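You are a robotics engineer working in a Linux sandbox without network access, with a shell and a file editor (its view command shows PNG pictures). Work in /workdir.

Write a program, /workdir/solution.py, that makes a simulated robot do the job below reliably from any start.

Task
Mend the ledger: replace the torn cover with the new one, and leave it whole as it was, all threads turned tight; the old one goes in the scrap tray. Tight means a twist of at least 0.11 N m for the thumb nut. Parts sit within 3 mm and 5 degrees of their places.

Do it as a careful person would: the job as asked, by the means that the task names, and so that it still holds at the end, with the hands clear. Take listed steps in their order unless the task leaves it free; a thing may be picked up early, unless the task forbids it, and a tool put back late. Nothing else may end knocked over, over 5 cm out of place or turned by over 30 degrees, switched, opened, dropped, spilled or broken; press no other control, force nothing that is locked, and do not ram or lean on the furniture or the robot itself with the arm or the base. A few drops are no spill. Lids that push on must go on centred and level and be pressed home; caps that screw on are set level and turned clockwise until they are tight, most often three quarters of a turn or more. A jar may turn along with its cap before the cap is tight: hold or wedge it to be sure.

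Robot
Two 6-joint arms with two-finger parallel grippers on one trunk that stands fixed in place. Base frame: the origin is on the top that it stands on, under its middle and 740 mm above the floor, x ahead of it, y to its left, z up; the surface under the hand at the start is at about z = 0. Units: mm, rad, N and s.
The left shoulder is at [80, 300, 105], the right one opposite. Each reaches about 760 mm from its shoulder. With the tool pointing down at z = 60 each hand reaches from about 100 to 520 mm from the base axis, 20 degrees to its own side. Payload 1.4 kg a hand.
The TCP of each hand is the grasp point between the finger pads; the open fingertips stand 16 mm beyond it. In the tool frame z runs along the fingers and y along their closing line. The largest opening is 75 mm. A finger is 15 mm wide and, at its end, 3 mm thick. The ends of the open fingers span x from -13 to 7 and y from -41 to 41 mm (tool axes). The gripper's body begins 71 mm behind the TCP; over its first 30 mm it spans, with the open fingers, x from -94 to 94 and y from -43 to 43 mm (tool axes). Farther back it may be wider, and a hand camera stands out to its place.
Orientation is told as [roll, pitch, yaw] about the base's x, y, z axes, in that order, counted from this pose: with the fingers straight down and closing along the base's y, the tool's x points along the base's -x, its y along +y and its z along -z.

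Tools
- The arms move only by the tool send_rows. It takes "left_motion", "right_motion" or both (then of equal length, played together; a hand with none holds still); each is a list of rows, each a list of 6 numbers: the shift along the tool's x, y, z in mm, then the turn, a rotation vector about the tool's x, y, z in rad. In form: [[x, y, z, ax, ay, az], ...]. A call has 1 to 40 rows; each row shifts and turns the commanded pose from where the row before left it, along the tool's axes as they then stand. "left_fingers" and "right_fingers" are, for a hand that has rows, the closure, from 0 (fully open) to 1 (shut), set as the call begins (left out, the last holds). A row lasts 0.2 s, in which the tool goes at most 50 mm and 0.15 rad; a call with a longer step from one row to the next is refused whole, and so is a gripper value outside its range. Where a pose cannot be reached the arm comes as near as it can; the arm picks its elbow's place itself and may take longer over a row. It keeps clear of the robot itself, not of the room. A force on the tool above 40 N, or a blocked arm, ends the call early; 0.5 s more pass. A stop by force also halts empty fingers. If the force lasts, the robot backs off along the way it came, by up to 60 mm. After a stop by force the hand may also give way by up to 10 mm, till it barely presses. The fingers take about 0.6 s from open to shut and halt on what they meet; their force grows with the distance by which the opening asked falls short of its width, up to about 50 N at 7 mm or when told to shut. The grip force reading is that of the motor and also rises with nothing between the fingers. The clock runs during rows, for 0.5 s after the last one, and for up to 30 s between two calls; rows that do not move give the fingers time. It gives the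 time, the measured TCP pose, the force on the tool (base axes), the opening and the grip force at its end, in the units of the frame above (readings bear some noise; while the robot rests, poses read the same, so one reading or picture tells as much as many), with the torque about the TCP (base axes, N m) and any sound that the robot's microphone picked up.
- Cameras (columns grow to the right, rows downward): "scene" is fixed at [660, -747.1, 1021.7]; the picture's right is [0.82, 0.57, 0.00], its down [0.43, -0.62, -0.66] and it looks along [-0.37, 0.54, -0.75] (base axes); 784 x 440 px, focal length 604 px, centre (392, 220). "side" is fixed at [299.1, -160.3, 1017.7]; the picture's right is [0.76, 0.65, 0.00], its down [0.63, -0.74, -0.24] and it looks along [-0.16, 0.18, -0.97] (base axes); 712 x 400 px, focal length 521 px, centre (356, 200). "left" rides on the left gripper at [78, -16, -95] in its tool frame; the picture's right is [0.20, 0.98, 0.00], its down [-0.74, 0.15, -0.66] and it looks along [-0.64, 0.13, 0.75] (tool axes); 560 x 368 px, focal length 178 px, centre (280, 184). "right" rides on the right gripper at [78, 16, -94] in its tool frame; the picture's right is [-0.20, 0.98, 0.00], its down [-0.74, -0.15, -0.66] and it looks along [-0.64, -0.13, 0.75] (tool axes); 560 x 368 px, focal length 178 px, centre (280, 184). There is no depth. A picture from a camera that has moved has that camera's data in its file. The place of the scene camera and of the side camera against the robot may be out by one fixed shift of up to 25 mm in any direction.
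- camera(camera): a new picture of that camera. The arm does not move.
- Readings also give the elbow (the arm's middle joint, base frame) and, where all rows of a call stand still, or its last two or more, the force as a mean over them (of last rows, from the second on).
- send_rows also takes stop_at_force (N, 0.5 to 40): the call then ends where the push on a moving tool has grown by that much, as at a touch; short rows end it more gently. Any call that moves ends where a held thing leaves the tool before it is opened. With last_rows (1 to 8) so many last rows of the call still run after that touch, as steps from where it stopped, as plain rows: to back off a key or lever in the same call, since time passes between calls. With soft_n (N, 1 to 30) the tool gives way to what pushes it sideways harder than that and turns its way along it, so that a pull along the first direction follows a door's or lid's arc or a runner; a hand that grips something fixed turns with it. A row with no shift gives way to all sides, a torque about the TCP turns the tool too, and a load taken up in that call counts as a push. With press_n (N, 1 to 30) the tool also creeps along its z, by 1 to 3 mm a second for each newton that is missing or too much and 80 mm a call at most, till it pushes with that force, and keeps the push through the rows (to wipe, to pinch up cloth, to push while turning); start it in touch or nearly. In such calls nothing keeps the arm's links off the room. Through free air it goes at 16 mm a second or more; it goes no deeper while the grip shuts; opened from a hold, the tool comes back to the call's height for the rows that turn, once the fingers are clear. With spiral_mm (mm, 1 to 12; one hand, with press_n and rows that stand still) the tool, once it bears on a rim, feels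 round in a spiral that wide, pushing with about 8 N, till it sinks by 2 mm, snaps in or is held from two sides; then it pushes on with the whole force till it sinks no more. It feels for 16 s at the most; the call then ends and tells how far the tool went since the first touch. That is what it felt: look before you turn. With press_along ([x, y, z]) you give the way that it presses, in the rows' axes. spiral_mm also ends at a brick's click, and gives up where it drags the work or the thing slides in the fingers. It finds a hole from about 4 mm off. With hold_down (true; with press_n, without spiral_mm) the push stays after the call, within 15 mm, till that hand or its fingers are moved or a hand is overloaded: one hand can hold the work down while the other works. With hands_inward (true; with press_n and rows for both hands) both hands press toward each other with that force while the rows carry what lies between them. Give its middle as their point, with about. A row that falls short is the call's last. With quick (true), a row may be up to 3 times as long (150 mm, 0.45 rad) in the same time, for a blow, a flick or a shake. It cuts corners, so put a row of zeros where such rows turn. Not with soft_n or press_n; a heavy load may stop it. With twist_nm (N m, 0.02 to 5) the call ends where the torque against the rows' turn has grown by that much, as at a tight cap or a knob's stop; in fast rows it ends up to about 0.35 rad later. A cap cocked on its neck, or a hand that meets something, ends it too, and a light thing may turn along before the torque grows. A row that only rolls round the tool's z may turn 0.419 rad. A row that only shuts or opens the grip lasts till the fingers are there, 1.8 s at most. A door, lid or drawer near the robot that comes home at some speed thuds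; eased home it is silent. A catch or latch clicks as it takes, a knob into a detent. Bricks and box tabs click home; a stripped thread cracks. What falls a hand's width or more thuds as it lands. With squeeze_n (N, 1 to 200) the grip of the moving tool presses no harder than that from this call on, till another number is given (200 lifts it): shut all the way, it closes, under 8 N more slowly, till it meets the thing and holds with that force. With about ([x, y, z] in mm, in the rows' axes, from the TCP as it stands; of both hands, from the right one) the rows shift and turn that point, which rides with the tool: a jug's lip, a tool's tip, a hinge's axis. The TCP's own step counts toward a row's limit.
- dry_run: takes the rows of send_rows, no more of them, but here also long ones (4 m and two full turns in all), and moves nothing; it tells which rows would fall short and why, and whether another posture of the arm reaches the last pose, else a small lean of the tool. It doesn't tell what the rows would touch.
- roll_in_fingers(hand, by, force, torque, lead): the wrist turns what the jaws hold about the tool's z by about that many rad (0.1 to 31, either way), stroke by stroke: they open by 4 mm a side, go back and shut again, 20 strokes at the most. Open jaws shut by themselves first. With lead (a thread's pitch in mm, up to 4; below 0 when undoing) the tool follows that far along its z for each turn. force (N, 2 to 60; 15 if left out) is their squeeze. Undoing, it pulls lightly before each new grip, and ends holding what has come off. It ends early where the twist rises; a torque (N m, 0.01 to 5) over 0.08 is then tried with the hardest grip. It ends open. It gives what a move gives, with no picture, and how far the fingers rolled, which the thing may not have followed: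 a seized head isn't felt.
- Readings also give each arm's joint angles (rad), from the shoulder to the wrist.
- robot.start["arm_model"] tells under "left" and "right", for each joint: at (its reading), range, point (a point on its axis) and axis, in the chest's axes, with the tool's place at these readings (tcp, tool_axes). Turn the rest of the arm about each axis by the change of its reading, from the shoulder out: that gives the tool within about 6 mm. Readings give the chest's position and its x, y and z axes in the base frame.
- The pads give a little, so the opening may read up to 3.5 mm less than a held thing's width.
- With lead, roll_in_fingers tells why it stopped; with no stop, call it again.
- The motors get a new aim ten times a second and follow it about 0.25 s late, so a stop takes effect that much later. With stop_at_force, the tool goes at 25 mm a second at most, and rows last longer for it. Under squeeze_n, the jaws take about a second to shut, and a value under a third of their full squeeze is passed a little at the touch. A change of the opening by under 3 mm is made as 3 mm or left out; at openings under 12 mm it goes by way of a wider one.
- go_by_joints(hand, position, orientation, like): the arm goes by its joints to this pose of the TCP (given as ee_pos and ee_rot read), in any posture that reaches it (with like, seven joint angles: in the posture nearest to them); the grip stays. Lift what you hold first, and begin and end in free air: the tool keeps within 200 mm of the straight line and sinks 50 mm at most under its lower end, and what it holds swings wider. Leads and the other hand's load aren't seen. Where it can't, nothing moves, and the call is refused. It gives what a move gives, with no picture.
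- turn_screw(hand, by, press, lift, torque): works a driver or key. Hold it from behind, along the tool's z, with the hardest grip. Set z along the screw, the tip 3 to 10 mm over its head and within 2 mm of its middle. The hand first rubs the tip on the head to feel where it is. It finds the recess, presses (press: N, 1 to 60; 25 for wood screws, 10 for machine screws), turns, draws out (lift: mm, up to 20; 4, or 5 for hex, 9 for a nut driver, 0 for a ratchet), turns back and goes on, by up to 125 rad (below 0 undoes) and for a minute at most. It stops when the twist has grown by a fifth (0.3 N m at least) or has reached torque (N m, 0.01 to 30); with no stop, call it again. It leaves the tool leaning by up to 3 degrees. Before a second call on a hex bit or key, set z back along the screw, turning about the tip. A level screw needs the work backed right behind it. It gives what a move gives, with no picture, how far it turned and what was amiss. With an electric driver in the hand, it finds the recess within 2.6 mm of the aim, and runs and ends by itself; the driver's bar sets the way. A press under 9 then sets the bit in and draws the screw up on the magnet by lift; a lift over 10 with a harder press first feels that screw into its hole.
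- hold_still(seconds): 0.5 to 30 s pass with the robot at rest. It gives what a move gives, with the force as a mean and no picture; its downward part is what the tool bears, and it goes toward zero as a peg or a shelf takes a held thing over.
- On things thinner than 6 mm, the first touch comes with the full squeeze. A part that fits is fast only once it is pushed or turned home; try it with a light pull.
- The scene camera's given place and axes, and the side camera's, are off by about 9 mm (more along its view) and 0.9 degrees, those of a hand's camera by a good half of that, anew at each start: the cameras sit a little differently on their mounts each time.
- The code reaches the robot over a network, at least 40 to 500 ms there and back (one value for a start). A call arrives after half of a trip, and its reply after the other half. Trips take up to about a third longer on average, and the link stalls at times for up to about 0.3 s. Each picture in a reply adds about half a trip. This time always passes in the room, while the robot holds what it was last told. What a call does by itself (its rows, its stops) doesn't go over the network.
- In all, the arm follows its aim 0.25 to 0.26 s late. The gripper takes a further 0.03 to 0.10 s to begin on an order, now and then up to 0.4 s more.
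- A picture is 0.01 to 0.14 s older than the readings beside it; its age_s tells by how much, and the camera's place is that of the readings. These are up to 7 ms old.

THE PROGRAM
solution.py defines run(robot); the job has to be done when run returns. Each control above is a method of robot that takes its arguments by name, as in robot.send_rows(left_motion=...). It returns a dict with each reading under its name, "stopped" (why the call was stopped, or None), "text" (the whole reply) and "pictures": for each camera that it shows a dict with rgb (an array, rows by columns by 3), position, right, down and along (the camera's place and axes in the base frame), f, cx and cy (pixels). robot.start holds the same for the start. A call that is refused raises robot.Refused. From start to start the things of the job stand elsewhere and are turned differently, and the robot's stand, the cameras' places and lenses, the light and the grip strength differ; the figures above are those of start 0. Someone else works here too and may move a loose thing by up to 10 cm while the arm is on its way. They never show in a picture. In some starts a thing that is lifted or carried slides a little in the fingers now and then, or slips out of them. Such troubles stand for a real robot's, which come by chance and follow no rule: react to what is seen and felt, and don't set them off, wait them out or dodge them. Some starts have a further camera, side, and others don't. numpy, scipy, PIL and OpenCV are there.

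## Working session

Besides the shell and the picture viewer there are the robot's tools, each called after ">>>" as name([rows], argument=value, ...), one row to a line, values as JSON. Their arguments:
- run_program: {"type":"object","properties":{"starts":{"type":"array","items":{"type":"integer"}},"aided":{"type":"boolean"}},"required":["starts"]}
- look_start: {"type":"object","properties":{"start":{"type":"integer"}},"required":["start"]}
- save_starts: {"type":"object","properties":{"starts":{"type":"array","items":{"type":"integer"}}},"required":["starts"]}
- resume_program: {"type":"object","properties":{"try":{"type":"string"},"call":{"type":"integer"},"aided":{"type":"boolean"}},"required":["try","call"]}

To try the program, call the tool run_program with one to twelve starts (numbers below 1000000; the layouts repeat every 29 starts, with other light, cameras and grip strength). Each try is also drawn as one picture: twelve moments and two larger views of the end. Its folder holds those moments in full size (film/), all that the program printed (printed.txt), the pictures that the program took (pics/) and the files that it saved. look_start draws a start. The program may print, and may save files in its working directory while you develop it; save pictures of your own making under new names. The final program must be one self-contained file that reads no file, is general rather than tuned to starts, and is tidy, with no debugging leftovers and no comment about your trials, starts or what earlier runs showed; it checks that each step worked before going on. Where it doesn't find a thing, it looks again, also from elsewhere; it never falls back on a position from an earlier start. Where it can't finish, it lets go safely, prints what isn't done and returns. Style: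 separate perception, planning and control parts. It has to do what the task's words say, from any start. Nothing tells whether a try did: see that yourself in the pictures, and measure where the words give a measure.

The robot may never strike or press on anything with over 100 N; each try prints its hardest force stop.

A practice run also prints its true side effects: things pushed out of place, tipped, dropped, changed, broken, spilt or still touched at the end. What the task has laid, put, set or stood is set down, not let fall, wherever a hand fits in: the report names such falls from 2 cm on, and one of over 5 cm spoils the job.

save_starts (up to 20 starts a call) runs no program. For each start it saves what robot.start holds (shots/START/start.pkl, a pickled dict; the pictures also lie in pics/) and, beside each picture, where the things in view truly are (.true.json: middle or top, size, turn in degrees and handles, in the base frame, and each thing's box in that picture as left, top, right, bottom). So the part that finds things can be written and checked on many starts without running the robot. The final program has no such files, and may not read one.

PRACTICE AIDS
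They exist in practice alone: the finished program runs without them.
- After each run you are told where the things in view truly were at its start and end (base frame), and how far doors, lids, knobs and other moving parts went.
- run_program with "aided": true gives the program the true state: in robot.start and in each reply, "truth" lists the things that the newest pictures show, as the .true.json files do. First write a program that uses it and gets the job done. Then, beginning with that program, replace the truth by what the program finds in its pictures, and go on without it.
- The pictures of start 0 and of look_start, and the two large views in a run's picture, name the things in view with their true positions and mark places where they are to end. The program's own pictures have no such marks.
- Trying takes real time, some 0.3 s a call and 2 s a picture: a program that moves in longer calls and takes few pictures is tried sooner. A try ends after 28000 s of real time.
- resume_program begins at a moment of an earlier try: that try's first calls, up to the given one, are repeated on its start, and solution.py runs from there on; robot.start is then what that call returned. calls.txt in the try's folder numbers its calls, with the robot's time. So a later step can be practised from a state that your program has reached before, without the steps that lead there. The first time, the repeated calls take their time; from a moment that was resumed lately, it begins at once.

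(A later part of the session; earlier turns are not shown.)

>>> run_program(starts=[0,1,2,6,7,8,18,26,27,9,11,12], aided=true)

```text
start 0: the program ran to its end; ended at 1254 s after 424 calls; force stops 0; side effects: none; picture: runs/023_start0/film.png
truly, at the start (base frame, mm): post-bound ledger middle [343.0, 62.0, 23.0], turned 98.0 degrees; new cover middle [252.0, -244.0, 6.0], turned -20.0 degrees; thumb nut middle [403.0, 141.0, 46.0], turned 98.0 degrees; thumb nut middle [264.0, 121.0, 46.0], turned 98.0 degrees; torn cover middle [343.0, 62.0, 33.0], turned 98.0 degrees; scrap top [305.0, 295.0, 4.0], turned 90.0 degrees; scrap tray middle [305.0, 295.0, 14.0], turned 90.0 degrees; pocket volume middle [305.0, -434.0, 62.0], turned 90.0 degrees; pocket volume middle [305.0, -488.0, 62.0], turned 90.0 degrees; sorting stand middle [305.0, -515.0, 19.0], turned 90.0 degrees; pocket volume middle [305.0, -542.0, 62.0], turned -90.0 degrees; pocket volume middle [305.0, -596.0, 62.0], turned 90.0 degrees
truly, at the end (base frame, mm): post-bound ledger middle [349.0, 63.0, 23.0], turned 98.0 degrees; new cover middle [349.0, 63.0, 33.0], turned 98.0 degrees; thumb nut middle [409.0, 141.0, 46.0], turned -96.0 degrees; thumb nut middle [270.0, 122.0, 46.0], turned -161.0 degrees; torn cover middle [304.0, 290.0, 10.0], turned 90.0 degrees; scrap top [305.0, 295.0, 4.0], turned 90.0 degrees; pocket volume middle [305.0, -434.0, 62.0], turned 90.0 degrees; pocket volume middle [305.0, -488.0, 62.0], turned 90.0 degrees; scrap tray middle [305.0, 295.0, 14.0], turned 90.0 degrees; pocket volume middle [305.0, -542.0, 62.0], turned -90.0 degrees; sorting stand middle [305.0, -515.0, 19.0], turned 90.0 degrees; pocket volume middle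 [305.0, -596.0, 62.0], turned 90.0 degrees; teak book case middle [285.0, -760.0, 40.0], turned 90.0 degrees
the torn cover slipped from the left hand
The ledger is mended.
calls 425 sim 1253 real 1036 troubles 1

start 1: the program ran to its end; ended at 1112 s after 395 calls; force stops 0; side effects: none; picture: runs/023_start1/film.png
truly, at the start (base frame, mm): post-bound ledger middle [212.0, -33.0, 23.0], turned 79.0 degrees; new cover middle [282.0, -294.0, 6.0], turned 77.0 degrees; thumb nut middle [294.0, 21.0, 46.0], turned 79.0 degrees; thumb nut middle [157.0, 49.0, 46.0], turned 79.0 degrees; torn cover middle [212.0, -33.0, 33.0], turned 79.0 degrees; scrap top [305.0, 245.0, 4.0], turned 90.0 degrees; scrap tray middle [305.0, 245.0, 14.0], turned 90.0 degrees; pocket volume middle [305.0, -484.0, 62.0], turned 90.0 degrees; pocket volume middle [305.0, -538.0, 62.0], turned 90.0 degrees; sorting stand middle [305.0, -565.0, 19.0], turned 90.0 degrees; pocket volume middle [305.0, -592.0, 62.0], turned -90.0 degrees; pocket volume middle [305.0, -646.0, 62.0], turned 90.0 degrees
truly, at the end (base frame, mm): post-bound ledger middle [207.0, -23.0, 23.0], turned 81.0 degrees; new cover middle [207.0, -22.0, 33.0], turned 81.0 degrees; thumb nut middle [288.0, 34.0, 46.0], turned -165.0 degrees; thumb nut middle [149.0, 57.0, 46.0], turned -130.0 degrees; torn cover middle [306.0, 242.0, 10.0], turned 90.0 degrees; scrap top [305.0, 245.0, 4.0], turned 90.0 degrees; pocket volume middle [305.0, -484.0, 62.0], turned 90.0 degrees; scrap tray middle [305.0, 245.0, 14.0], turned 90.0 degrees; pocket volume middle [305.0, -538.0, 62.0], turned 90.0 degrees; pocket volume middle [305.0, -592.0, 62.0], turned -90.0 degrees; sorting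 stand middle [305.0, -565.0, 19.0], turned 90.0 degrees; pocket volume middle [305.0, -646.0, 62.0], turned 90.0 degrees
the thumb nut is not where it was
The ledger is mended.
calls 396 sim 1112 real 935 troubles 1

start 2: the program ran to its end; ended at 1128 s after 383 calls; force stops 0; side effects: none; picture: runs/023_start2/film.png
truly, at the start (base frame, mm): post-bound ledger middle [286.0, 126.0, 23.0], turned 98.0 degrees; new cover middle [238.0, -128.0, 6.0], turned -119.0 degrees; thumb nut middle [346.0, 204.0, 46.0], turned 98.0 degrees; thumb nut middle [207.0, 186.0, 46.0], turned 98.0 degrees; torn cover middle [286.0, 126.0, 33.0], turned 98.0 degrees; scrap top [305.0, 395.0, 4.0], turned 90.0 degrees; pocket volume middle [305.0, -334.0, 62.0], turned 90.0 degrees; scrap tray middle [305.0, 395.0, 14.0], turned 90.0 degrees; pocket volume middle [305.0, -388.0, 62.0], turned 90.0 degrees; sorting stand middle [305.0, -415.0, 19.0], turned 90.0 degrees; pocket volume middle [305.0, -442.0, 62.0], turned -90.0 degrees; pocket volume middle [305.0, -496.0, 62.0], turned 90.0 degrees
truly, at the end (base frame, mm): post-bound ledger middle [280.0, 136.0, 23.0], turned 97.0 degrees; new cover middle [280.0, 136.0, 33.0], turned 97.0 degrees; thumb nut middle [341.0, 214.0, 46.0], turned -137.0 degrees; thumb nut middle [202.0, 196.0, 46.0], turned 142.0 degrees; torn cover middle [306.0, 390.0, 10.0], turned 90.0 degrees; scrap top [305.0, 395.0, 4.0], turned 90.0 degrees; pocket volume middle [305.0, -334.0, 62.0], turned 90.0 degrees; pocket volume middle [305.0, -388.0, 62.0], turned 90.0 degrees; pocket volume middle [305.0, -442.0, 62.0], turned -90.0 degrees; sorting stand middle [305.0, -415.0, 19.0], turned 90.0 degrees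; scrap tray middle [305.0, 395.0, 14.0], turned 90.0 degrees; pocket volume middle [305.0, -496.0, 62.0], turned 90.0 degrees; teak book case middle [285.0, -660.0, 40.0], turned 90.0 degrees; picture card middle [-4.0, -660.0, 133.0], turned 90.0 degrees
the left arm did not get where it was sent
The ledger is mended.
calls 384 sim 1128 real 960 troubles 1

start 6: the program ran to its end; ended at 1937 s after 896 calls; force stops 0; side effects: none; picture: runs/023_start6/film.png
truly, at the start (base frame, mm): post-bound ledger middle [224.0, 65.0, 23.0], turned 99.0 degrees; new cover middle [287.0, -247.0, 6.0], turned 131.0 degrees; thumb nut middle [282.0, 145.0, 46.0], turned 99.0 degrees; thumb nut middle [144.0, 123.0, 46.0], turned 99.0 degrees; torn cover middle [224.0, 65.0, 33.0], turned 99.0 degrees; scrap top [305.0, 295.0, 4.0], turned 90.0 degrees; scrap tray middle [305.0, 295.0, 14.0], turned 90.0 degrees; pocket volume middle [305.0, -434.0, 62.0], turned 90.0 degrees; pocket volume middle [305.0, -488.0, 62.0], turned 90.0 degrees; sorting stand middle [305.0, -515.0, 19.0], turned 90.0 degrees; pocket volume middle [305.0, -542.0, 62.0], turned -90.0 degrees; pocket volume middle [305.0, -596.0, 62.0], turned 90.0 degrees
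truly, at the end (base frame, mm): post-bound ledger middle [223.0, 72.0, 23.0], turned 97.0 degrees; new cover middle [222.0, 73.0, 33.0], turned 97.0 degrees; thumb nut middle [393.0, 129.0, 7.0], turned -167.0 degrees; thumb nut middle [144.0, 132.0, 46.0], turned -145.0 degrees; torn cover middle [305.0, 291.0, 10.0], turned 90.0 degrees; scrap top [305.0, 295.0, 4.0], turned 90.0 degrees; pocket volume middle [305.0, -434.0, 62.0], turned 90.0 degrees; scrap tray middle [305.0, 295.0, 14.0], turned 90.0 degrees; pocket volume middle [305.0, -488.0, 62.0], turned 90.0 degrees; pocket volume middle [305.0, -542.0, 62.0], turned -90.0 degrees; sorting stand middle [305.0, -515.0, 19.0], turned 90.0 degrees; pocket volume middle [305.0, -596.0, 62.0], turned 90.0 degrees; teak book case middle [285.0, -760.0, 40.0], turned 90.0 degrees
the thumb nut slipped from the left hand
the thumb nut is not where it was
the nut does not take on its thread
the nut does not take on its thread
the nut does not take on its thread
the nut does not take on its thread
the nut does not take on its thread
the nut does not take on its thread
Not done: the thumb nuts are not both tight on the new cover
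calls 897 sim 1937 real 1548 troubles 8

start 7: the program ran to its end; ended at 1183 s after 470 calls; force stops 0; side effects: none; picture: runs/023_start7/film.png
truly, at the start (base frame, mm): post-bound ledger middle [352.0, 44.0, 23.0], turned 110.0 degrees; new cover middle [297.0, -221.0, 6.0], turned -124.0 degrees; thumb nut middle [394.0, 133.0, 46.0], turned 110.0 degrees; thumb nut middle [262.0, 86.0, 46.0], turned 110.0 degrees; torn cover middle [352.0, 44.0, 33.0], turned 110.0 degrees; scrap top [305.0, 295.0, 4.0], turned 90.0 degrees; scrap tray middle [305.0, 295.0, 14.0], turned 90.0 degrees; pocket volume middle [305.0, -434.0, 62.0], turned 90.0 degrees; pocket volume middle [305.0, -488.0, 62.0], turned 90.0 degrees; sorting stand middle [305.0, -515.0, 19.0], turned 90.0 degrees; pocket volume middle [305.0, -542.0, 62.0], turned -90.0 degrees; pocket volume middle [305.0, -596.0, 62.0], turned 90.0 degrees
truly, at the end (base frame, mm): post-bound ledger middle [350.0, 49.0, 23.0], turned 109.0 degrees; new cover middle [349.0, 49.0, 33.0], turned 109.0 degrees; thumb nut middle [394.0, 137.0, 46.0], turned -29.0 degrees; thumb nut middle [261.0, 92.0, 46.0], turned 126.0 degrees; torn cover middle [303.0, 290.0, 10.0], turned 90.0 degrees; scrap top [305.0, 295.0, 4.0], turned 90.0 degrees; pocket volume middle [305.0, -434.0, 62.0], turned 90.0 degrees; scrap tray middle [305.0, 295.0, 14.0], turned 90.0 degrees; pocket volume middle [305.0, -488.0, 62.0], turned 90.0 degrees; pocket volume middle [305.0, -542.0, 62.0], turned -90.0 degrees; sorting stand middle [305.0, -515.0, 19.0], turned 90.0 degrees; pocket volume middle [305.0, -596.0, 62.0], turned 90.0 degrees; teak book case middle [285.0, -760.0, 40.0], turned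 90.0 degrees
the hand was pushed off the nut's middle
the hand was pushed off the nut's middle
the hand was pushed off the nut's middle
the hand was pushed off the nut's middle
the hand was pushed off the nut's middle
the hand was pushed off the nut's middle
the hand was pushed off the nut's middle
the hand was pushed off the nut's middle
Not done: the thumb nuts are not both tight on the new cover
calls 471 sim 1183 real 980 troubles 8

start 8: the program ran to its end; ended at 1314 s after 503 calls; force stops 0; side effects: none; picture: runs/023_start8/film.png
truly, at the start (base frame, mm): post-bound ledger middle [209.0, -4.0, 23.0], turned 92.0 degrees; new cover middle [278.0, -323.0, 6.0], turned -172.0 degrees; thumb nut middle [277.0, 68.0, 46.0], turned 92.0 degrees; thumb nut middle [137.0, 64.0, 46.0], turned 92.0 degrees; torn cover middle [209.0, -4.0, 33.0], turned 92.0 degrees; scrap top [305.0, 245.0, 4.0], turned 90.0 degrees; scrap tray middle [305.0, 245.0, 14.0], turned 90.0 degrees; pocket volume middle [305.0, -484.0, 62.0], turned 90.0 degrees; pocket volume middle [305.0, -538.0, 62.0], turned 90.0 degrees; sorting stand middle [305.0, -565.0, 19.0], turned 90.0 degrees; pocket volume middle [305.0, -592.0, 62.0], turned -90.0 degrees; pocket volume middle [305.0, -646.0, 62.0], turned 90.0 degrees
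truly, at the end (base frame, mm): post-bound ledger middle [213.0, -1.0, 23.0], turned 90.0 degrees; new cover middle [212.0, -1.0, 33.0], turned 90.0 degrees; thumb nut middle [283.0, 69.0, 46.0], turned -147.0 degrees; thumb nut middle [143.0, 69.0, 46.0], turned 128.0 degrees; torn cover middle [305.0, 240.0, 10.0], turned 90.0 degrees; scrap top [305.0, 245.0, 4.0], turned 90.0 degrees; pocket volume middle [305.0, -484.0, 62.0], turned 90.0 degrees; scrap tray middle [305.0, 245.0, 14.0], turned 90.0 degrees; pocket volume middle [305.0, -538.0, 62.0], turned 90.0 degrees; pocket volume middle [305.0, -592.0, 62.0], turned -90.0 degrees; sorting stand middle [305.0, -565.0, 19.0], turned 90.0 degrees; pocket volume middle [305.0, -646.0, 62.0], turned 90.0 degrees
the new cover does not go onto the posts
the hand was pushed off the nut's middle
the hand was pushed off the nut's middle
The ledger is mended.
calls 504 sim 1314 real 1047 troubles 3

start 18: the program ran to its end; ended at 997 s after 339 calls; force stops 0; side effects: none; picture: runs/023_start18/film.png
truly, at the start (base frame, mm): post-bound ledger middle [223.0, 96.0, 23.0], turned 71.0 degrees; new cover middle [224.0, -163.0, 6.0], turned 86.0 degrees; thumb nut middle [312.0, 139.0, 46.0], turned 71.0 degrees; thumb nut middle [179.0, 184.0, 46.0], turned 71.0 degrees; torn cover middle [223.0, 96.0, 33.0], turned 71.0 degrees; scrap top [255.0, 345.0, 4.0], turned 90.0 degrees; pocket volume middle [255.0, -384.0, 62.0], turned 90.0 degrees; scrap tray middle [255.0, 345.0, 14.0], turned 90.0 degrees; pocket volume middle [255.0, -438.0, 62.0], turned 90.0 degrees; sorting stand middle [255.0, -465.0, 19.0], turned 90.0 degrees; pocket volume middle [255.0, -492.0, 62.0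], turned -90.0 degrees; pocket volume middle [255.0, -546.0, 62.0], turned 90.0 degrees
truly, at the end (base frame, mm): post-bound ledger middle [222.0, 96.0, 23.0], turned 72.0 degrees; new cover middle [222.0, 96.0, 33.0], turned 73.0 degrees; thumb nut middle [310.0, 141.0, 46.0], turned -173.0 degrees; thumb nut middle [177.0, 183.0, 46.0], turned -172.0 degrees; torn cover middle [253.0, 343.0, 10.0], turned 89.0 degrees; scrap top [254.0, 346.0, 4.0], turned 90.0 degrees; pocket volume middle [255.0, -384.0, 62.0], turned 90.0 degrees; pocket volume middle [255.0, -438.0, 62.0], turned 90.0 degrees; scrap tray middle [254.0, 346.0, 14.0], turned 90.0 degrees; pocket volume middle [255.0, -492.0, 62.0], turned -90.0 degrees; sorting stand middle [255.0, -465.0, 19.0], turned 90.0 degrees; pocket volume middle [255.0, -546.0, 62.0], turned 90.0 degrees; teak book case middle [235.0, -710.0, 40.0], turned 90.0 degrees
The ledger is mended.
calls 340 sim 997 real 874 troubles 0

start 26: the program ran to its end; ended at 1083 s after 384 calls; force stops 0; side effects: none; picture: runs/023_start26/film.png
truly, at the start (base frame, mm): post-bound ledger middle [328.0, 13.0, 23.0], turned 109.0 degrees; new cover middle [268.0, -268.0, 6.0], turned 177.0 degrees; thumb nut middle [372.0, 101.0, 46.0], turned 109.0 degrees; thumb nut middle [239.0, 56.0, 46.0], turned 109.0 degrees; torn cover middle [328.0, 13.0, 33.0], turned 109.0 degrees; scrap top [305.0, 295.0, 4.0], turned 90.0 degrees; scrap tray middle [305.0, 295.0, 14.0], turned 90.0 degrees; pocket volume middle [305.0, -434.0, 62.0], turned 90.0 degrees; pocket volume middle [305.0, -488.0, 62.0], turned 90.0 degrees; sorting stand middle [305.0, -515.0, 19.0], turned 90.0 degrees; pocket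 volume middle [305.0, -542.0, 62.0], turned -90.0 degrees; pocket volume middle [305.0, -596.0, 62.0], turned 90.0 degrees
truly, at the end (base frame, mm): post-bound ledger middle [323.0, 19.0, 23.0], turned 109.0 degrees; new cover middle [323.0, 19.0, 33.0], turned 108.0 degrees; thumb nut middle [367.0, 107.0, 46.0], turned -166.0 degrees; thumb nut middle [235.0, 63.0, 46.0], turned 6.0 degrees; torn cover middle [305.0, 291.0, 10.0], turned 90.0 degrees; scrap top [305.0, 295.0, 4.0], turned 90.0 degrees; pocket volume middle [305.0, -434.0, 62.0], turned 90.0 degrees; pocket volume middle [305.0, -488.0, 62.0], turned 90.0 degrees; scrap tray middle [305.0, 295.0, 14.0], turned 90.0 degrees; pocket volume middle [305.0, -542.0, 62.0], turned -90.0 degrees; sorting stand middle [305.0, -515.0, 19.0], turned 90.0 degrees; pocket volume middle [305.0, -596.0, 62.0], turned 90.0 degrees; teak book case middle [285.0, -760.0, 40.0], turned 90.0 degrees
The ledger is mended.
calls 385 sim 1083 real 913 troubles 0

start 27: the program ran to its end; ended at 1088 s after 386 calls; force stops 0; side effects: none; picture: runs/023_start27/film.png
truly, at the start (base frame, mm): post-bound ledger middle [198.0, -104.0, 23.0], turned 118.0 degrees; new cover middle [253.0, -378.0, 6.0], turned 93.0 degrees; thumb nut middle [227.0, -10.0, 46.0], turned 118.0 degrees; thumb nut middle [103.0, -76.0, 46.0], turned 118.0 degrees; torn cover middle [198.0, -104.0, 33.0], turned 118.0 degrees; scrap top [305.0, 195.0, 4.0], turned 90.0 degrees; scrap tray middle [305.0, 195.0, 14.0], turned 90.0 degrees; pocket volume middle [305.0, -534.0, 62.0], turned 90.0 degrees; pocket volume middle [305.0, -588.0, 62.0], turned 90.0 degrees; sorting stand middle [305.0,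 -615.0, 19.0], turned 90.0 degrees; pocket volume middle [305.0, -642.0, 62.0], turned -90.0 degrees; pocket volume middle [305.0, -696.0, 62.0], turned 90.0 degrees
truly, at the end (base frame, mm): post-bound ledger middle [199.0, -104.0, 23.0], turned 117.0 degrees; new cover middle [199.0, -105.0, 33.0], turned 117.0 degrees; thumb nut middle [230.0, -11.0, 46.0], turned -142.0 degrees; thumb nut middle [105.0, -74.0, 46.0], turned 3.0 degrees; torn cover middle [301.0, 190.0, 10.0], turned 89.0 degrees; scrap top [305.0, 195.0, 4.0], turned 90.0 degrees; pocket volume middle [305.0, -534.0, 62.0], turned 90.0 degrees; scrap tray middle [305.0, 195.0, 14.0], turned 90.0 degrees; pocket volume middle [305.0, -588.0, 62.0], turned 90.0 degrees; sorting stand middle [305.0, -615.0, 19.0], turned 90.0 degrees; pocket volume middle [305.0, -642.0, 62.0], turned -90.0 degrees; pocket volume middle [305.0, -696.0, 62.0], turned 90.0 degrees
The ledger is mended.
calls 387 sim 1088 real 911 troubles 0

start 9: the program ran to its end; ended at 591 s after 187 calls; force stops 0; side effects: none; picture: runs/023_start9/film.png
truly, at the start (base frame, mm): post-bound ledger middle [298.0, -12.0, 23.0], turned 75.0 degrees; new cover middle [273.0, -309.0, 6.0], turned 45.0 degrees; thumb nut middle [384.0, 38.0, 46.0], turned 75.0 degrees; thumb nut middle [249.0, 74.0, 46.0], turned 75.0 degrees; torn cover middle [298.0, -12.0, 33.0], turned 75.0 degrees; scrap top [255.0, 245.0, 4.0], turned 90.0 degrees; scrap tray middle [255.0, 245.0, 14.0], turned 90.0 degrees; pocket volume middle [255.0, -484.0, 62.0], turned 90.0 degrees; pocket volume middle [255.0, -538.0, 62.0], turned 90.0 degrees; sorting stand middle [255.0, -565.0, 19.0], turned 90.0 degrees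; pocket volume middle [255.0, -592.0, 62.0], turned -90.0 degrees; pocket volume middle [255.0, -646.0, 62.0], turned 90.0 degrees
truly, at the end (base frame, mm): post-bound ledger middle [297.0, -7.0, 23.0], turned 75.0 degrees; new cover middle [273.0, -309.0, 6.0], turned 45.0 degrees; thumb nut middle [416.0, 103.0, 7.0], turned 98.0 degrees; thumb nut middle [136.0, 78.0, 7.0], turned 62.0 degrees; torn cover middle [297.0, -7.0, 33.0], turned 75.0 degrees; scrap top [255.0, 245.0, 4.0], turned 90.0 degrees; pocket volume middle [255.0, -484.0, 62.0], turned 90.0 degrees; scrap tray middle [255.0, 245.0, 14.0], turned 90.0 degrees; pocket volume middle [255.0, -538.0, 62.0], turned 90.0 degrees; pocket volume middle [255.0, -592.0, 62.0], turned -90.0 degrees; sorting stand middle [255.0, -565.0, 19.0], turned 90.0 degrees; pocket volume middle [255.0, -646.0, 62.0], turned 90.0 degrees
no hand can bring the torn cover to its place
no hand can bring the torn cover to its place
no hand can bring the torn cover to its place
no hand can bring the torn cover to its place
no hand can bring the torn cover to its place
no hand can bring the torn cover to its place
no hand can bring the torn cover to its place
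Not done: the torn cover is not in the scrap tray; the new cover is not on the ledger; the thumb nuts are not both tight on the new cover
calls 188 sim 591 real 472 troubles 7

start 11: the program ran to its end; ended at 1093 s after 384 calls; force stops 0; side effects: none; picture: runs/023_start11/film.png
truly, at the start (base frame, mm): post-bound ledger middle [230.0, 51.0, 23.0], turned 112.0 degrees; new cover middle [279.0, -271.0, 6.0], turned 173.0 degrees; thumb nut middle [270.0, 141.0, 46.0], turned 112.0 degrees; thumb nut middle [140.0, 90.0, 46.0], turned 112.0 degrees; torn cover middle [230.0, 51.0, 33.0], turned 112.0 degrees; scrap top [305.0, 295.0, 4.0], turned 90.0 degrees; scrap tray middle [305.0, 295.0, 14.0], turned 90.0 degrees; pocket volume middle [305.0, -434.0, 62.0], turned 90.0 degrees; pocket volume middle [305.0, -488.0, 62.0], turned 90.0 degrees; sorting stand middle [305.0, -515.0, 19.0], turned 90.0 degrees; pocket volume middle [305.0, -542.0, 62.0], turned -90.0 degrees; pocket volume middle [305.0, -596.0, 62.0], turned 90.0 degrees
truly, at the end (base frame, mm): post-bound ledger middle [239.0, 60.0, 23.0], turned 106.0 degrees; new cover middle [239.0, 60.0, 33.0], turned 106.0 degrees; thumb nut middle [286.0, 147.0, 46.0], turned -119.0 degrees; thumb nut middle [152.0, 107.0, 46.0], turned 158.0 degrees; torn cover middle [304.0, 290.0, 10.0], turned 90.0 degrees; scrap top [305.0, 295.0, 4.0], turned 90.0 degrees; pocket volume middle [305.0, -434.0, 62.0], turned 90.0 degrees; pocket volume middle [305.0, -488.0, 62.0], turned 90.0 degrees; scrap tray middle [305.0, 295.0, 14.0], turned 90.0 degrees; pocket volume middle [305.0, -542.0, 62.0], turned -90.0 degrees; sorting stand middle [305.0, -515.0, 19.0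], turned 90.0 degrees; pocket volume middle [305.0, -596.0, 62.0], turned 90.0 degrees; teak book case middle [285.0, -760.0, 40.0], turned 90.0 degrees
The ledger is mended.
calls 385 sim 1092 real 937 troubles 0

start 12: the program ran to its end; ended at 1379 s after 488 calls; force stops 0; side effects: none; picture: runs/023_start12/film.png
truly, at the start (base frame, mm): post-bound ledger middle [257.0, 14.0, 23.0], turned 56.0 degrees; new cover middle [282.0, -265.0, 6.0], turned 74.0 degrees; thumb nut middle [354.0, 32.0, 46.0], turned 56.0 degrees; thumb nut middle [238.0, 110.0, 46.0], turned 56.0 degrees; torn cover middle [257.0, 14.0, 33.0], turned 56.0 degrees; scrap top [305.0, 295.0, 4.0], turned 90.0 degrees; scrap tray middle [305.0, 295.0, 14.0], turned 90.0 degrees; pocket volume middle [305.0, -434.0, 62.0], turned 90.0 degrees; pocket volume middle [305.0, -488.0, 62.0], turned 90.0 degrees; sorting stand middle [305.0, -515.0, 19.0], turned 90.0 degrees; pocket volume middle [305.0, -542.0, 62.0], turned -90.0 degrees; pocket volume middle [305.0, -596.0, 62.0], turned 90.0 degrees
truly, at the end (base frame, mm): post-bound ledger middle [256.0, 17.0, 23.0], turned 57.0 degrees; new cover middle [256.0, 16.0, 33.0], turned 57.0 degrees; thumb nut middle [352.0, 37.0, 46.0], turned 176.0 degrees; thumb nut middle [235.0, 113.0, 46.0], turned 161.0 degrees; torn cover middle [304.0, 291.0, 10.0], turned 90.0 degrees; scrap top [305.0, 295.0, 4.0], turned 90.0 degrees; pocket volume middle [305.0, -434.0, 62.0], turned 90.0 degrees; pocket volume middle [305.0, -488.0, 62.0], turned 90.0 degrees; scrap tray middle [305.0, 295.0, 14.0], turned 90.0 degrees; pocket volume middle [305.0, -542.0, 62.0], turned -90.0 degrees; sorting stand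 middle [305.0, -515.0, 19.0], turned 90.0 degrees; pocket volume middle [305.0, -596.0, 62.0], turned 90.0 degrees; teak book case middle [285.0, -760.0, 40.0], turned 90.0 degrees
the new cover does not go onto the posts
The ledger is mended.
calls 489 sim 1378 real 1092 troubles 1
```

```bash
cd /workdir && wc -l src/*.py dev/*.py && cat src/a_geometry.py src/b_kinematics.py src/c_things.py
```

```text
   104 src/a_geometry.py
    87 src/b_kinematics.py
   214 src/c_things.py
   211 src/d_edges.py
   106 src/e_search.py
   127 src/f_calibration.py
   194 src/g_world.py
   328 src/h_planning.py
   305 src/i_control.py
   468 src/j_task.py
    49 dev/armfit.py
    61 dev/base0.py
    25 dev/dbg.py
    20 dev/dbg2.py
    12 dev/dbg3.py
    96 dev/debug.py
    24 dev/e1.py
    28 dev/e2.py
    23 dev/e3.py
    18 dev/e4.py
    23 dev/e5.py
    27 dev/e6.py
     6 dev/ed.py
    14 dev/exp.py
    11 dev/exp1.py
    21 dev/fing.py
    24 dev/fing2.py
    38 dev/fing3.py
    26 dev/fing4.py
   104 dev/fit0.py
    26 dev/fitall.py
    28 dev/fric.py
    37 dev/geom.py
  1808 dev/last_full.py
     9 dev/layouts.py
    11 dev/led.py
    56 dev/lib.py
    15 dev/mont.py
    31 dev/ov.py
    44 dev/plan_all.py
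     5 dev/raw.py
    16 dev/replay.py
     1 dev/res.py
    30 dev/shape.py
    17 dev/show.py
     8 dev/show2.py
    25 dev/t1.py
    14 dev/t10.py
    19 dev/t11.py
    20 dev/t2.py
    24 dev/t3.py
    31 dev/t3b.py
    31 dev/t3c.py
    19 dev/t4.py
    15 dev/t5.py
    18 dev/t6.py
    21 dev/t7.py
    31 dev/t8.py
    19 dev/t9.py
    16 dev/terr.py
    37 dev/tex.py
    10 dev/tr.py
    43 dev/tray_t.py
    16 dev/tray_u.py
   125 dev/x0.py
    16 dev/z1.py
    15 dev/z2.py
     7 dev/z3.py
    22 dev/z4.py
    16 dev/z5.py
  5546 total
import copy
import itertools
from collections import Counter
from dataclasses import dataclass
from functools import cached_property

import cv2
import numpy as np
from scipy import ndimage
from scipy.optimize import least_squares
from scipy.spatial.transform import Rotation


# =====================================================================================
# Geometry. Poses are 4 x 4 matrices, lengths are in mm, angles in rad.
# =====================================================================================

POINT_DOWN = np.diag([-1.0, 1.0, -1.0, 1.0])


def rotation(vector):
    return cv2.Rodrigues(np.asarray(vector, float))[0]


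def rotation_vector(matrix):
    return Rotation.from_matrix(matrix[:3, :3]).as_rotvec()


def make_pose(position=(0, 0, 0), turn=(0, 0, 0)):
    pose = np.eye(4)
    pose[:3, :3] = rotation(turn)
    pose[:3, 3] = position
    return pose


def shift(x=0.0, y=0.0, z=0.0):
    return make_pose((x, y, z))


def flat_pose(x, y, z, yaw):
    return make_pose((x, y, z), (0, 0, yaw))


def down_pose(position, yaw):
    """A tool pose with the fingers straight down; at yaw 0 they close along the base's y."""
    return make_pose(position, (0, 0, yaw)) @ POINT_DOWN


def inverse(pose):
    out = np.eye(4)
    out[:3, :3] = pose[:3, :3].T
    out[:3, 3] = -pose[:3, :3].T @ pose[:3, 3]
    return out


def apply(pose, points):
    return np.asarray(points, float) @ pose[:3, :3].T + pose[:3, 3]


def twist_of(pose):
    """The six numbers (shift, rotation vector) that make_pose turns into this pose."""
    return np.r_[pose[:3, 3], rotation_vector(pose)]


def flattened(pose, z):
    return flat_pose(pose[0, 3], pose[1, 3], z, yaw_of(pose))


def distance(first, second):
    return float(np.linalg.norm(first[:3, 3] - second[:3, 3]))


def yaw_of(pose):
    return float(np.arctan2(pose[1, 0], pose[0, 0]))


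def tool_yaw(pose):
    return float(np.arctan2(-pose[1, 0], -pose[0, 0]))


def tilt_of(pose):
    return float(np.arccos(min(1.0, abs(pose[2, 2]))))


def wrap(angle):
    return (angle + np.pi) % (2 * np.pi) - np.pi


def heading(angle):
    return np.array([np.cos(angle), np.sin(angle), 0.0])


def blend(first, second, share):
    """The pose that lies this share of the way from the first to the second."""
    step = twist_of(inverse(first) @ second) * share
    return first @ make_pose(step[:3], step[3:])


def adjoint(pose):
    """Carries a small twist from the pose's own axes into those that the pose is given in."""
    out = np.zeros((6, 6))
    out[:3, :3] = out[3:, 3:] = pose[:3, :3]
    out[:3, 3:] = np.cross(pose[:3, 3], pose[:3, :3].T).T
    return out


# =====================================================================================
# Kinematics
# =====================================================================================

class Chain:
    """The six joints of one arm as the robot describes them."""

    JOINTS = [0, 1, 3, 4, 5, 6]

    def __init__(self, start, side):
        model = start["arm_model"][side]
        chest = np.array(start["chest position"], float)
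        self.zero = np.array(model["at"])[self.JOINTS]
        self.limits = np.array(model["range"])[self.JOINTS]
        self.points = np.array(model["point"])[self.JOINTS] + chest
        axes = np.array(model["axis"])[self.JOINTS]
        self.axes = axes / np.linalg.norm(axes, axis=1, keepdims=True)
        turn = Rotation.from_matrix(np.array(model["tool_axes"]).T).as_rotvec()
        self.tool = make_pose(np.array(model["tcp"]) + chest, turn)
        self.foot = self.points[0] * [1, 1, 0]

    def links(self, angles):
        """The tool's pose, each joint's axis and a point on each axis."""
        turn, offset = np.eye(3), np.zeros(3)
        axes, points = np.empty((6, 3)), np.empty((6, 3))
        for i, change in enumerate(angles - self.zero):
            axes[i] = turn @ self.axes[i]
            points[i] = turn @ self.points[i] + offset
            turn = turn @ rotation(self.axes[i] * change)
            offset = points[i] - turn @ self.points[i]
        pose = np.eye(4)
        pose[:3, :3], pose[:3, 3] = turn, offset
        return pose @ self.tool, axes, points

    def forward(self, angles):
        return self.links(angles)[0]

    def first_guess(self, pose):
        """Joint angles that turn the arm, in its starting posture, toward this pose."""
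        foot_to_wrist = apply(pose, WRIST_IN_TOOL) - self.foot
        now = apply(self.tool, WRIST_IN_TOOL) - self.foot
        swing = wrap(np.arctan2(foot_to_wrist[1], foot_to_wrist[0]) - np.arctan2(now[1], now[0]))
        roll = wrap(tool_yaw(pose) - tool_yaw(self.tool) - swing)
        guess = self.zero.copy()
        guess[0] += swing * self.axes[0, 2]
        guess[5] = wrap(guess[5] + roll * np.sign(self.axes[5, 2]))
        return guess

    def solve(self, pose, guess=None):
        """Joint angles for a tool pose, or None. The joints' limits are not looked at."""
        angles = self.first_guess(pose) if guess is None else np.array(guess, float)
        for _ in range(20):
            now, axes, points = self.links(angles)
            turn = cv2.Rodrigues(pose[:3, :3] @ now[:3, :3].T)[0].ravel()
            error = np.r_[(pose[:3, 3] - now[:3, 3]) / 300, turn]
            if np.abs(error).max() < 3e-5:
                return angles
            jacobian = np.r_[np.cross(axes, now[:3, 3] - points).T / 300, axes.T]
            step = np.linalg.solve(jacobian.T @ jacobian + 1e-5 * np.eye(6), jacobian.T @ error)
            angles += step * min(1.0, 0.5 / np.abs(step).max())
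        return None

    def margin(self, angles):
        """How far the joint nearest to a limit is from it."""
        return float(min((angles - self.limits[:, 0]).min(), (self.limits[:, 1] - angles).min()))

    def weight_torques(self, angles):
        """Roughly what the arm's own weight asks of each joint, in N m."""
        pose, axes, points = self.links(angles)
        masses = ((1.2, (points[1] + points[2]) / 2, 2), (1.0, (points[2] + points[3]) / 2, 3),
                  (0.5, points[4], 4), (0.4, points[5], 5), (0.7, apply(pose, (-44, 0, -110)), 6))
        torques = np.zeros(6)
        for mass, centre, carriers in masses:
            lever = (centre - points[:carriers]) / 1000
            torques[:carriers] += 9.81 * mass * (axes[:carriers, 1] * lever[:, 0]
                                                 - axes[:carriers, 0] * lever[:, 1])
        return torques


WRIST_IN_TOOL = np.array([-44.0, 0.0, -165.0])


def read_pose(reply, side):
    turn = Rotation.from_euler("xyz", reply[side + "_ee_rot"]).as_rotvec()
    return make_pose(reply[side + "_ee_pos"], turn) @ POINT_DOWN


# =====================================================================================
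# What the things look like. Each has its origin under its middle. A cover and the ledger
# have x toward the spine.
# =====================================================================================

BOOK_HALF = np.array([82.5, 112.5])     # the ledger's and the covers'
BOARD_HEIGHT = 3.0
BAR_EDGE, BAR_HEIGHT = 56.0, 12.0       # the stiff bar along a cover's spine
BAR_MIDDLE = (BAR_EDGE + BOOK_HALF[0]) / 2
POSTS = np.array([[69.3, 70.0, 0.0], [69.3, -70.0, 0.0]])
PAGES_HEIGHT, POST_HEIGHT = 27.0, 46.0
HOLE_RADIUS = 3.6
NUT_RADIUS, NUT_HEIGHT = 12.0, 13.0
NUT_SEAT = PAGES_HEIGHT + BAR_HEIGHT    # the height of a tight nut's underside
NUT_FREE = POST_HEIGHT - 1              # that of a nut at the top of its thread
THREAD_LEAD = 1 / (2 * np.pi)           # mm a rad
TRAY_HALF, TRAY_HEIGHT, TRAY_FLOOR = np.array([102.5, 132.5]), 28.0, 4.0
FINGER_REACH = 16.0                     # from the TCP to the fingertips
FULL_OPENING = 75.0
PLATE_HALF = np.array([36.0, 100.0])    # the plate that an arm stands on

GREEN, BLUE, SLATE = np.array([[85, 110, 80], [60, 85, 140], [70, 75, 105]], float)
BROWN, UMBER, BRASS = np.array([[125, 85, 58], [105, 72, 60], [215, 170, 80]], float)
PAPER, GREY, RED = np.array([[215, 205, 180], [150, 148, 145], [190, 110, 100]], float)

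# Each tint's chroma, and how far a pixel may differ: in hue, or, for the greys, in chroma.
TINTS = {"green": ((-0.13, -0.22), 0.5), "blue": ((-0.25, 0.43), 0.35), "brown": ((0.34, -0.36), 0.3),
         "brass": ((0.24, -0.68), 0.22), "grey": ((0.04, -0.05), 0.09), "white": ((0.03, -0.07), 0.12)}


@dataclass(eq=False)
class Thing:
    """A thing of the job: how it is told in a picture, its solid parts, and where it is."""
    name: str
    outline: "Outline"
    tint: str                   # the colour of its face
    half: np.ndarray            # half the size of its face
    face: float                 # the height of its face
    solids: list                # boxes, each as its lowest and highest corner
    least_edges: int            # a sighting has to match so many
    level: float = 0.0          # the height of what it lies on
    pose: np.ndarray = None     # None while it is not found, is covered or is in a hand
    refuge: np.ndarray = None   # where a cover can be put back if it does not get to its goal
    landmark: int = None
    on_ledger: bool = False     # a cover that sits on the posts
    astray: bool = False        # it has fallen, and may lie at any height and slant

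    def boxes(self, pose):
        """The corners of each of its solids when it has this pose."""
        return [apply(pose, box_corners(*solid)) for solid in self.solids]

    def underside(self):
        counts = np.ceil(self.half / 8).astype(int) + 1
        return np.array([(x, y, 0) for x in np.linspace(-1, 1, counts[0]) * self.half[0]
                         for y in np.linspace(-1, 1, counts[1]) * self.half[1]])


def make_cover(torn):
    name, tint = ("torn cover", "brown") if torn else ("new cover", "blue")
    cover = Thing(name, None, tint, BOOK_HALF, BOARD_HEIGHT, [], 40)
    dress_cover(cover)
    return cover


def dress_cover(cover, nut_heights=None):
    """Gives the cover the looks that it has by itself, or on the posts with nuts at these heights."""
    x, y = BOOK_HALF
    cover.on_ledger = nut_heights is not None
    cover.outline = cover_outline(cover.tint == "brown", cover.on_ledger)
    cover.solids = [((-x, -y, 0), (x, y, BOARD_HEIGHT)), ((BAR_EDGE, -y, 0), (x, y, BAR_HEIGHT))]
    for index, post in enumerate(POSTS):
        if not cover.on_ledger:
            cover.outline.ring(post + (0, 0, BAR_HEIGHT), HOLE_RADIUS, -SLATE, count=10)
        elif nut_heights[index] is None:
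            cover.solids.append((post - (4, 4, 0), post + (4, 4, POST_HEIGHT - PAGES_HEIGHT)))
        else:
            r, top = NUT_RADIUS, nut_heights[index] + NUT_HEIGHT - PAGES_HEIGHT
            cover.solids.append((post - (r, r, 0), post + (r, r, top)))
            draw_nut(cover.outline, post + (0, 0, top - NUT_HEIGHT), 16)
            cover.outline.blocks.append((post - (r - 1, r - 1, 0), post + (r - 1, r - 1, top - 1)))


def make_ledger():
    x, y = BOOK_HALF
    posts = [(post - (4, 4, 0), post + (4, 4, POST_HEIGHT)) for post in POSTS]
    return Thing("ledger", ledger_outline(), "white", BOOK_HALF - 3, PAGES_HEIGHT,
                 [((-x, -y, 0), (x, y, PAGES_HEIGHT))] + posts, 20)


def make_nut():
    r = NUT_RADIUS
    return Thing("thumb nut", nut_outline(), "brass", np.array([r - 2, r - 2]), NUT_HEIGHT,
                 [((-r, -r, 0), (r, r, NUT_HEIGHT))], 10)


def make_tray():
    (x, y), wall, z = TRAY_HALF, 4.0, TRAY_HEIGHT
    solids = [((-x, -y, 0), (x, y, TRAY_FLOOR)), ((-x, -y, 0), (wall - x, y, z)),
              ((x - wall, -y, 0), (x, y, z)), ((-x, -y, 0), (x, wall - y, z)),
              ((-x, y - wall, 0), (x, y, z))]
    return Thing("scrap tray", tray_outline(), "grey", TRAY_HALF, z / 2, solids, 24)


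def robot_solids(feet):
    """The corners of the robot's parts that stand on the table, up to where a carried thing may meet them."""
    column = box_corners((-42, -42, 0), (42, 42, 75))
    plate = box_corners((*-PLATE_HALF, 0), (*PLATE_HALF, 4))
    return [column] + [foot + solid for foot in feet for solid in (plate, column)]


def box_corners(low, high):
    return np.array(list(itertools.product(*zip(low, high))), float)


def cover_outline(torn, on_ledger):
    """A cover's gilt border, its label, its rim and its bar, and the pages under a torn corner."""
    face, bar = (BROWN, UMBER) if torn else (BLUE, SLATE)
    (x, y), z, top = BOOK_HALF, BOARD_HEIGHT, BAR_HEIGHT
    outline = Outline()
    fore, back, side, shaded = -74.0, 47.5, 103.2, 0.75 * GREEN
    border = dict(contrast=BRASS - face, ridge=True)
    outline.line((fore, -18 if torn else 3 - side, z), (fore, side - 3, z), (1, 0, 0), **border)
    outline.line((back, 3 - side, z), (back, side - 3, z), (-1, 0, 0), **border)
    outline.line((fore + 3, side, z), (back - 3, side, z), (0, -1, 0), **border)
    outline.line((-6 if torn else fore + 3, -side, z), (back - 3, -side, z), (0, 1, 0), **border)
    for way, label_end in ((1, -55.25), (-1, 28.75)):
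        outline.line((-53, 9.4 * way, z), (27, 9.4 * way, z), (0, -way, 0), PAPER - face)
        outline.line((label_end, -7, z), (label_end, 7, z), (way, 0, 0), PAPER - face, step=4)
        far_side = dict(inward=(0, -way, 0), facing=(0, -way, 0))
        corner = -8.0 if torn and way < 0 else 2 - x
        outline.line((corner, y * way, z), (BAR_EDGE - 2, y * way, z), contrast=face - shaded, **far_side)
        outline.line((BAR_EDGE + 3, y * way, top), (x - 3, y * way, top), contrast=bar - shaded,
                     **far_side)
    outline.line((-x, -16 if torn else 2 - y, z), (-x, y - 2, z), (1, 0, 0), face - shaded, facing=(1, 0, 0))
    if torn and on_ledger:
        outline.line((-x, 2 - y, z), (-x, -24, z), (1, 0, 0), PAPER - GREEN, facing=(1, 0, 0))
        outline.line((2 - x, -y, z), (-16, -y, z), (0, 1, 0), PAPER - GREEN, facing=(0, 1, 0))
    outline.line((x, 2 - y, top), (x, y - 2, top), (-1, 0, 0), bar - shaded, facing=(-1, 0, 0))
    outline.line((BAR_EDGE, 2 - y, top), (BAR_EDGE, y - 2, top), (1, 0, 0), bar, facing=(-1, 0, 0))
    outline.blocks.append(((BAR_EDGE, -y, 0), (x, y, top)))
    return outline


def ledger_outline():
    """The ledger without its front cover: the top page and the posts."""
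    fore, back, side, z = -79.9, 81.3, 108.8, PAGES_HEIGHT
    outline = Outline()
    for way, x in ((1, fore), (-1, back)):
        outline.line((x, 2 - side, z), (x, side - 2, z), (way, 0, 0), PAPER - GREEN)
        outline.line((fore + 2, side * way, z), (back - 2, side * way, z), (0, -way, 0), PAPER - GREEN)
    for post in POSTS:
        outline.flanks(post + (0, 0, z + 2), 15, 2.65, BRASS * 0.8 - PAPER, count=5)
        outline.ring(post + (0, 0, POST_HEIGHT - 1), 2.65, BRASS * 0.8 - PAPER, half=-1)
    return outline


def nut_outline():
    outline = Outline()
    draw_nut(outline, np.zeros(3), 24)
    return outline


def draw_nut(outline, foot, count):
    """The rim of a nut's top: brighter than its own side, and more golden than anything behind it."""
    for half, contrast in ((1, BRASS - GREEN), (-1, (1, 0.1, -1))):
        outline.ring(foot + (0, 0, NUT_HEIGHT - 0.7), NUT_RADIUS - 0.1, contrast, count, half)


def tray_outline():
    """The outer edge of the tray's rim, where it stands out from the table by being less green."""
    (x, y), z = TRAY_HALF - 0.3, TRAY_HEIGHT - 0.5
    outline = Outline()
    for way in (1, -1):
        for start, end, inward in (((x * way, 12 - y, z), (x * way, y - 12, z), (-way, 0, 0)),
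                                   ((12 - x, y * way, z), (x - 12, y * way, z), (0, -way, 0))):
            outline.line(start, end, inward, (1, -1.85, 1), facing=np.add(inward, (0, 0, -0.1)))
    return outline


def fingers_outline(side):
    """The open fingers as the hand's own camera sees them, in the tool's axes."""
    z = np.array([11.55, 3.55, -4.45, -12.45, -24.45, -38.45])
    front = np.array([5.9, 6.1, 6.4, 6.9, 8.0, 8.7])
    nearer = ([-12.1, -19.15, -23.45, -27.6, -33.9, -41.5], [41.15, 42.45, 43.7, 44.75, 48.6, 53.85])
    farther = ([-10.7, -17.75, -23.55, -29.15, -37.7, -47.8], [40.95, 42.2, 43.3, 44.2, 47.75, 52.75])
    dark = dict(contrast=(-1, -1, -1), facing=(1, 0, -1))
    outline = Outline()
    for way, (rear, outer) in zip((-1, 1) if side == "left" else (1, -1), (nearer, farther)):
        inner_edge = np.c_[rear, np.full(6, 38.5 * way), z]
        outer_edge = np.c_[front, np.multiply(outer, way), z]
        for edge, inward in ((inner_edge, (1, way, 0)), (outer_edge, (-1, -way, 0))):
            for start, end in zip(edge, edge[1:]):
                outline.line(start, end, inward, step=np.linalg.norm(end - start) / 3, **dark)
        outline.add((6.85, 39.3 * way, 13.55), (0, 1.5, 0), (0, 0, -1), **dark)
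    return outline


def hand_bodies(opening):
    """Convex bodies that cover the fingers and the gripper, in the tool's axes."""
    sections = (((8, 16), (-13, 16), 3.5), ((8, -12), (-31, -12), 7.5), ((11, -40), (-50, -40), 18),
                ((15, -68), (-66, -68), 33))
    bodies = [box_corners((-94, -47, -120), (24, 47, -62))]
    for way, pair in itertools.product((1, -1), zip(sections, sections[1:])):
        bodies.append(np.array([(x, way * (opening / 2 + y), z) for front, rear, thick in pair
                                for (x, z), y in ((front, 0), (front, thick), (rear, 0))]))
    return bodies


def hand_points(opening):
    """The points of the fingers and of the gripper's body that may meet something below."""
    body = list(itertools.product(np.linspace(-94, 94, 9), (-43, 0, 43), [-68]))
    return np.vstack(hand_bodies(opening)[1:] + [body])
```

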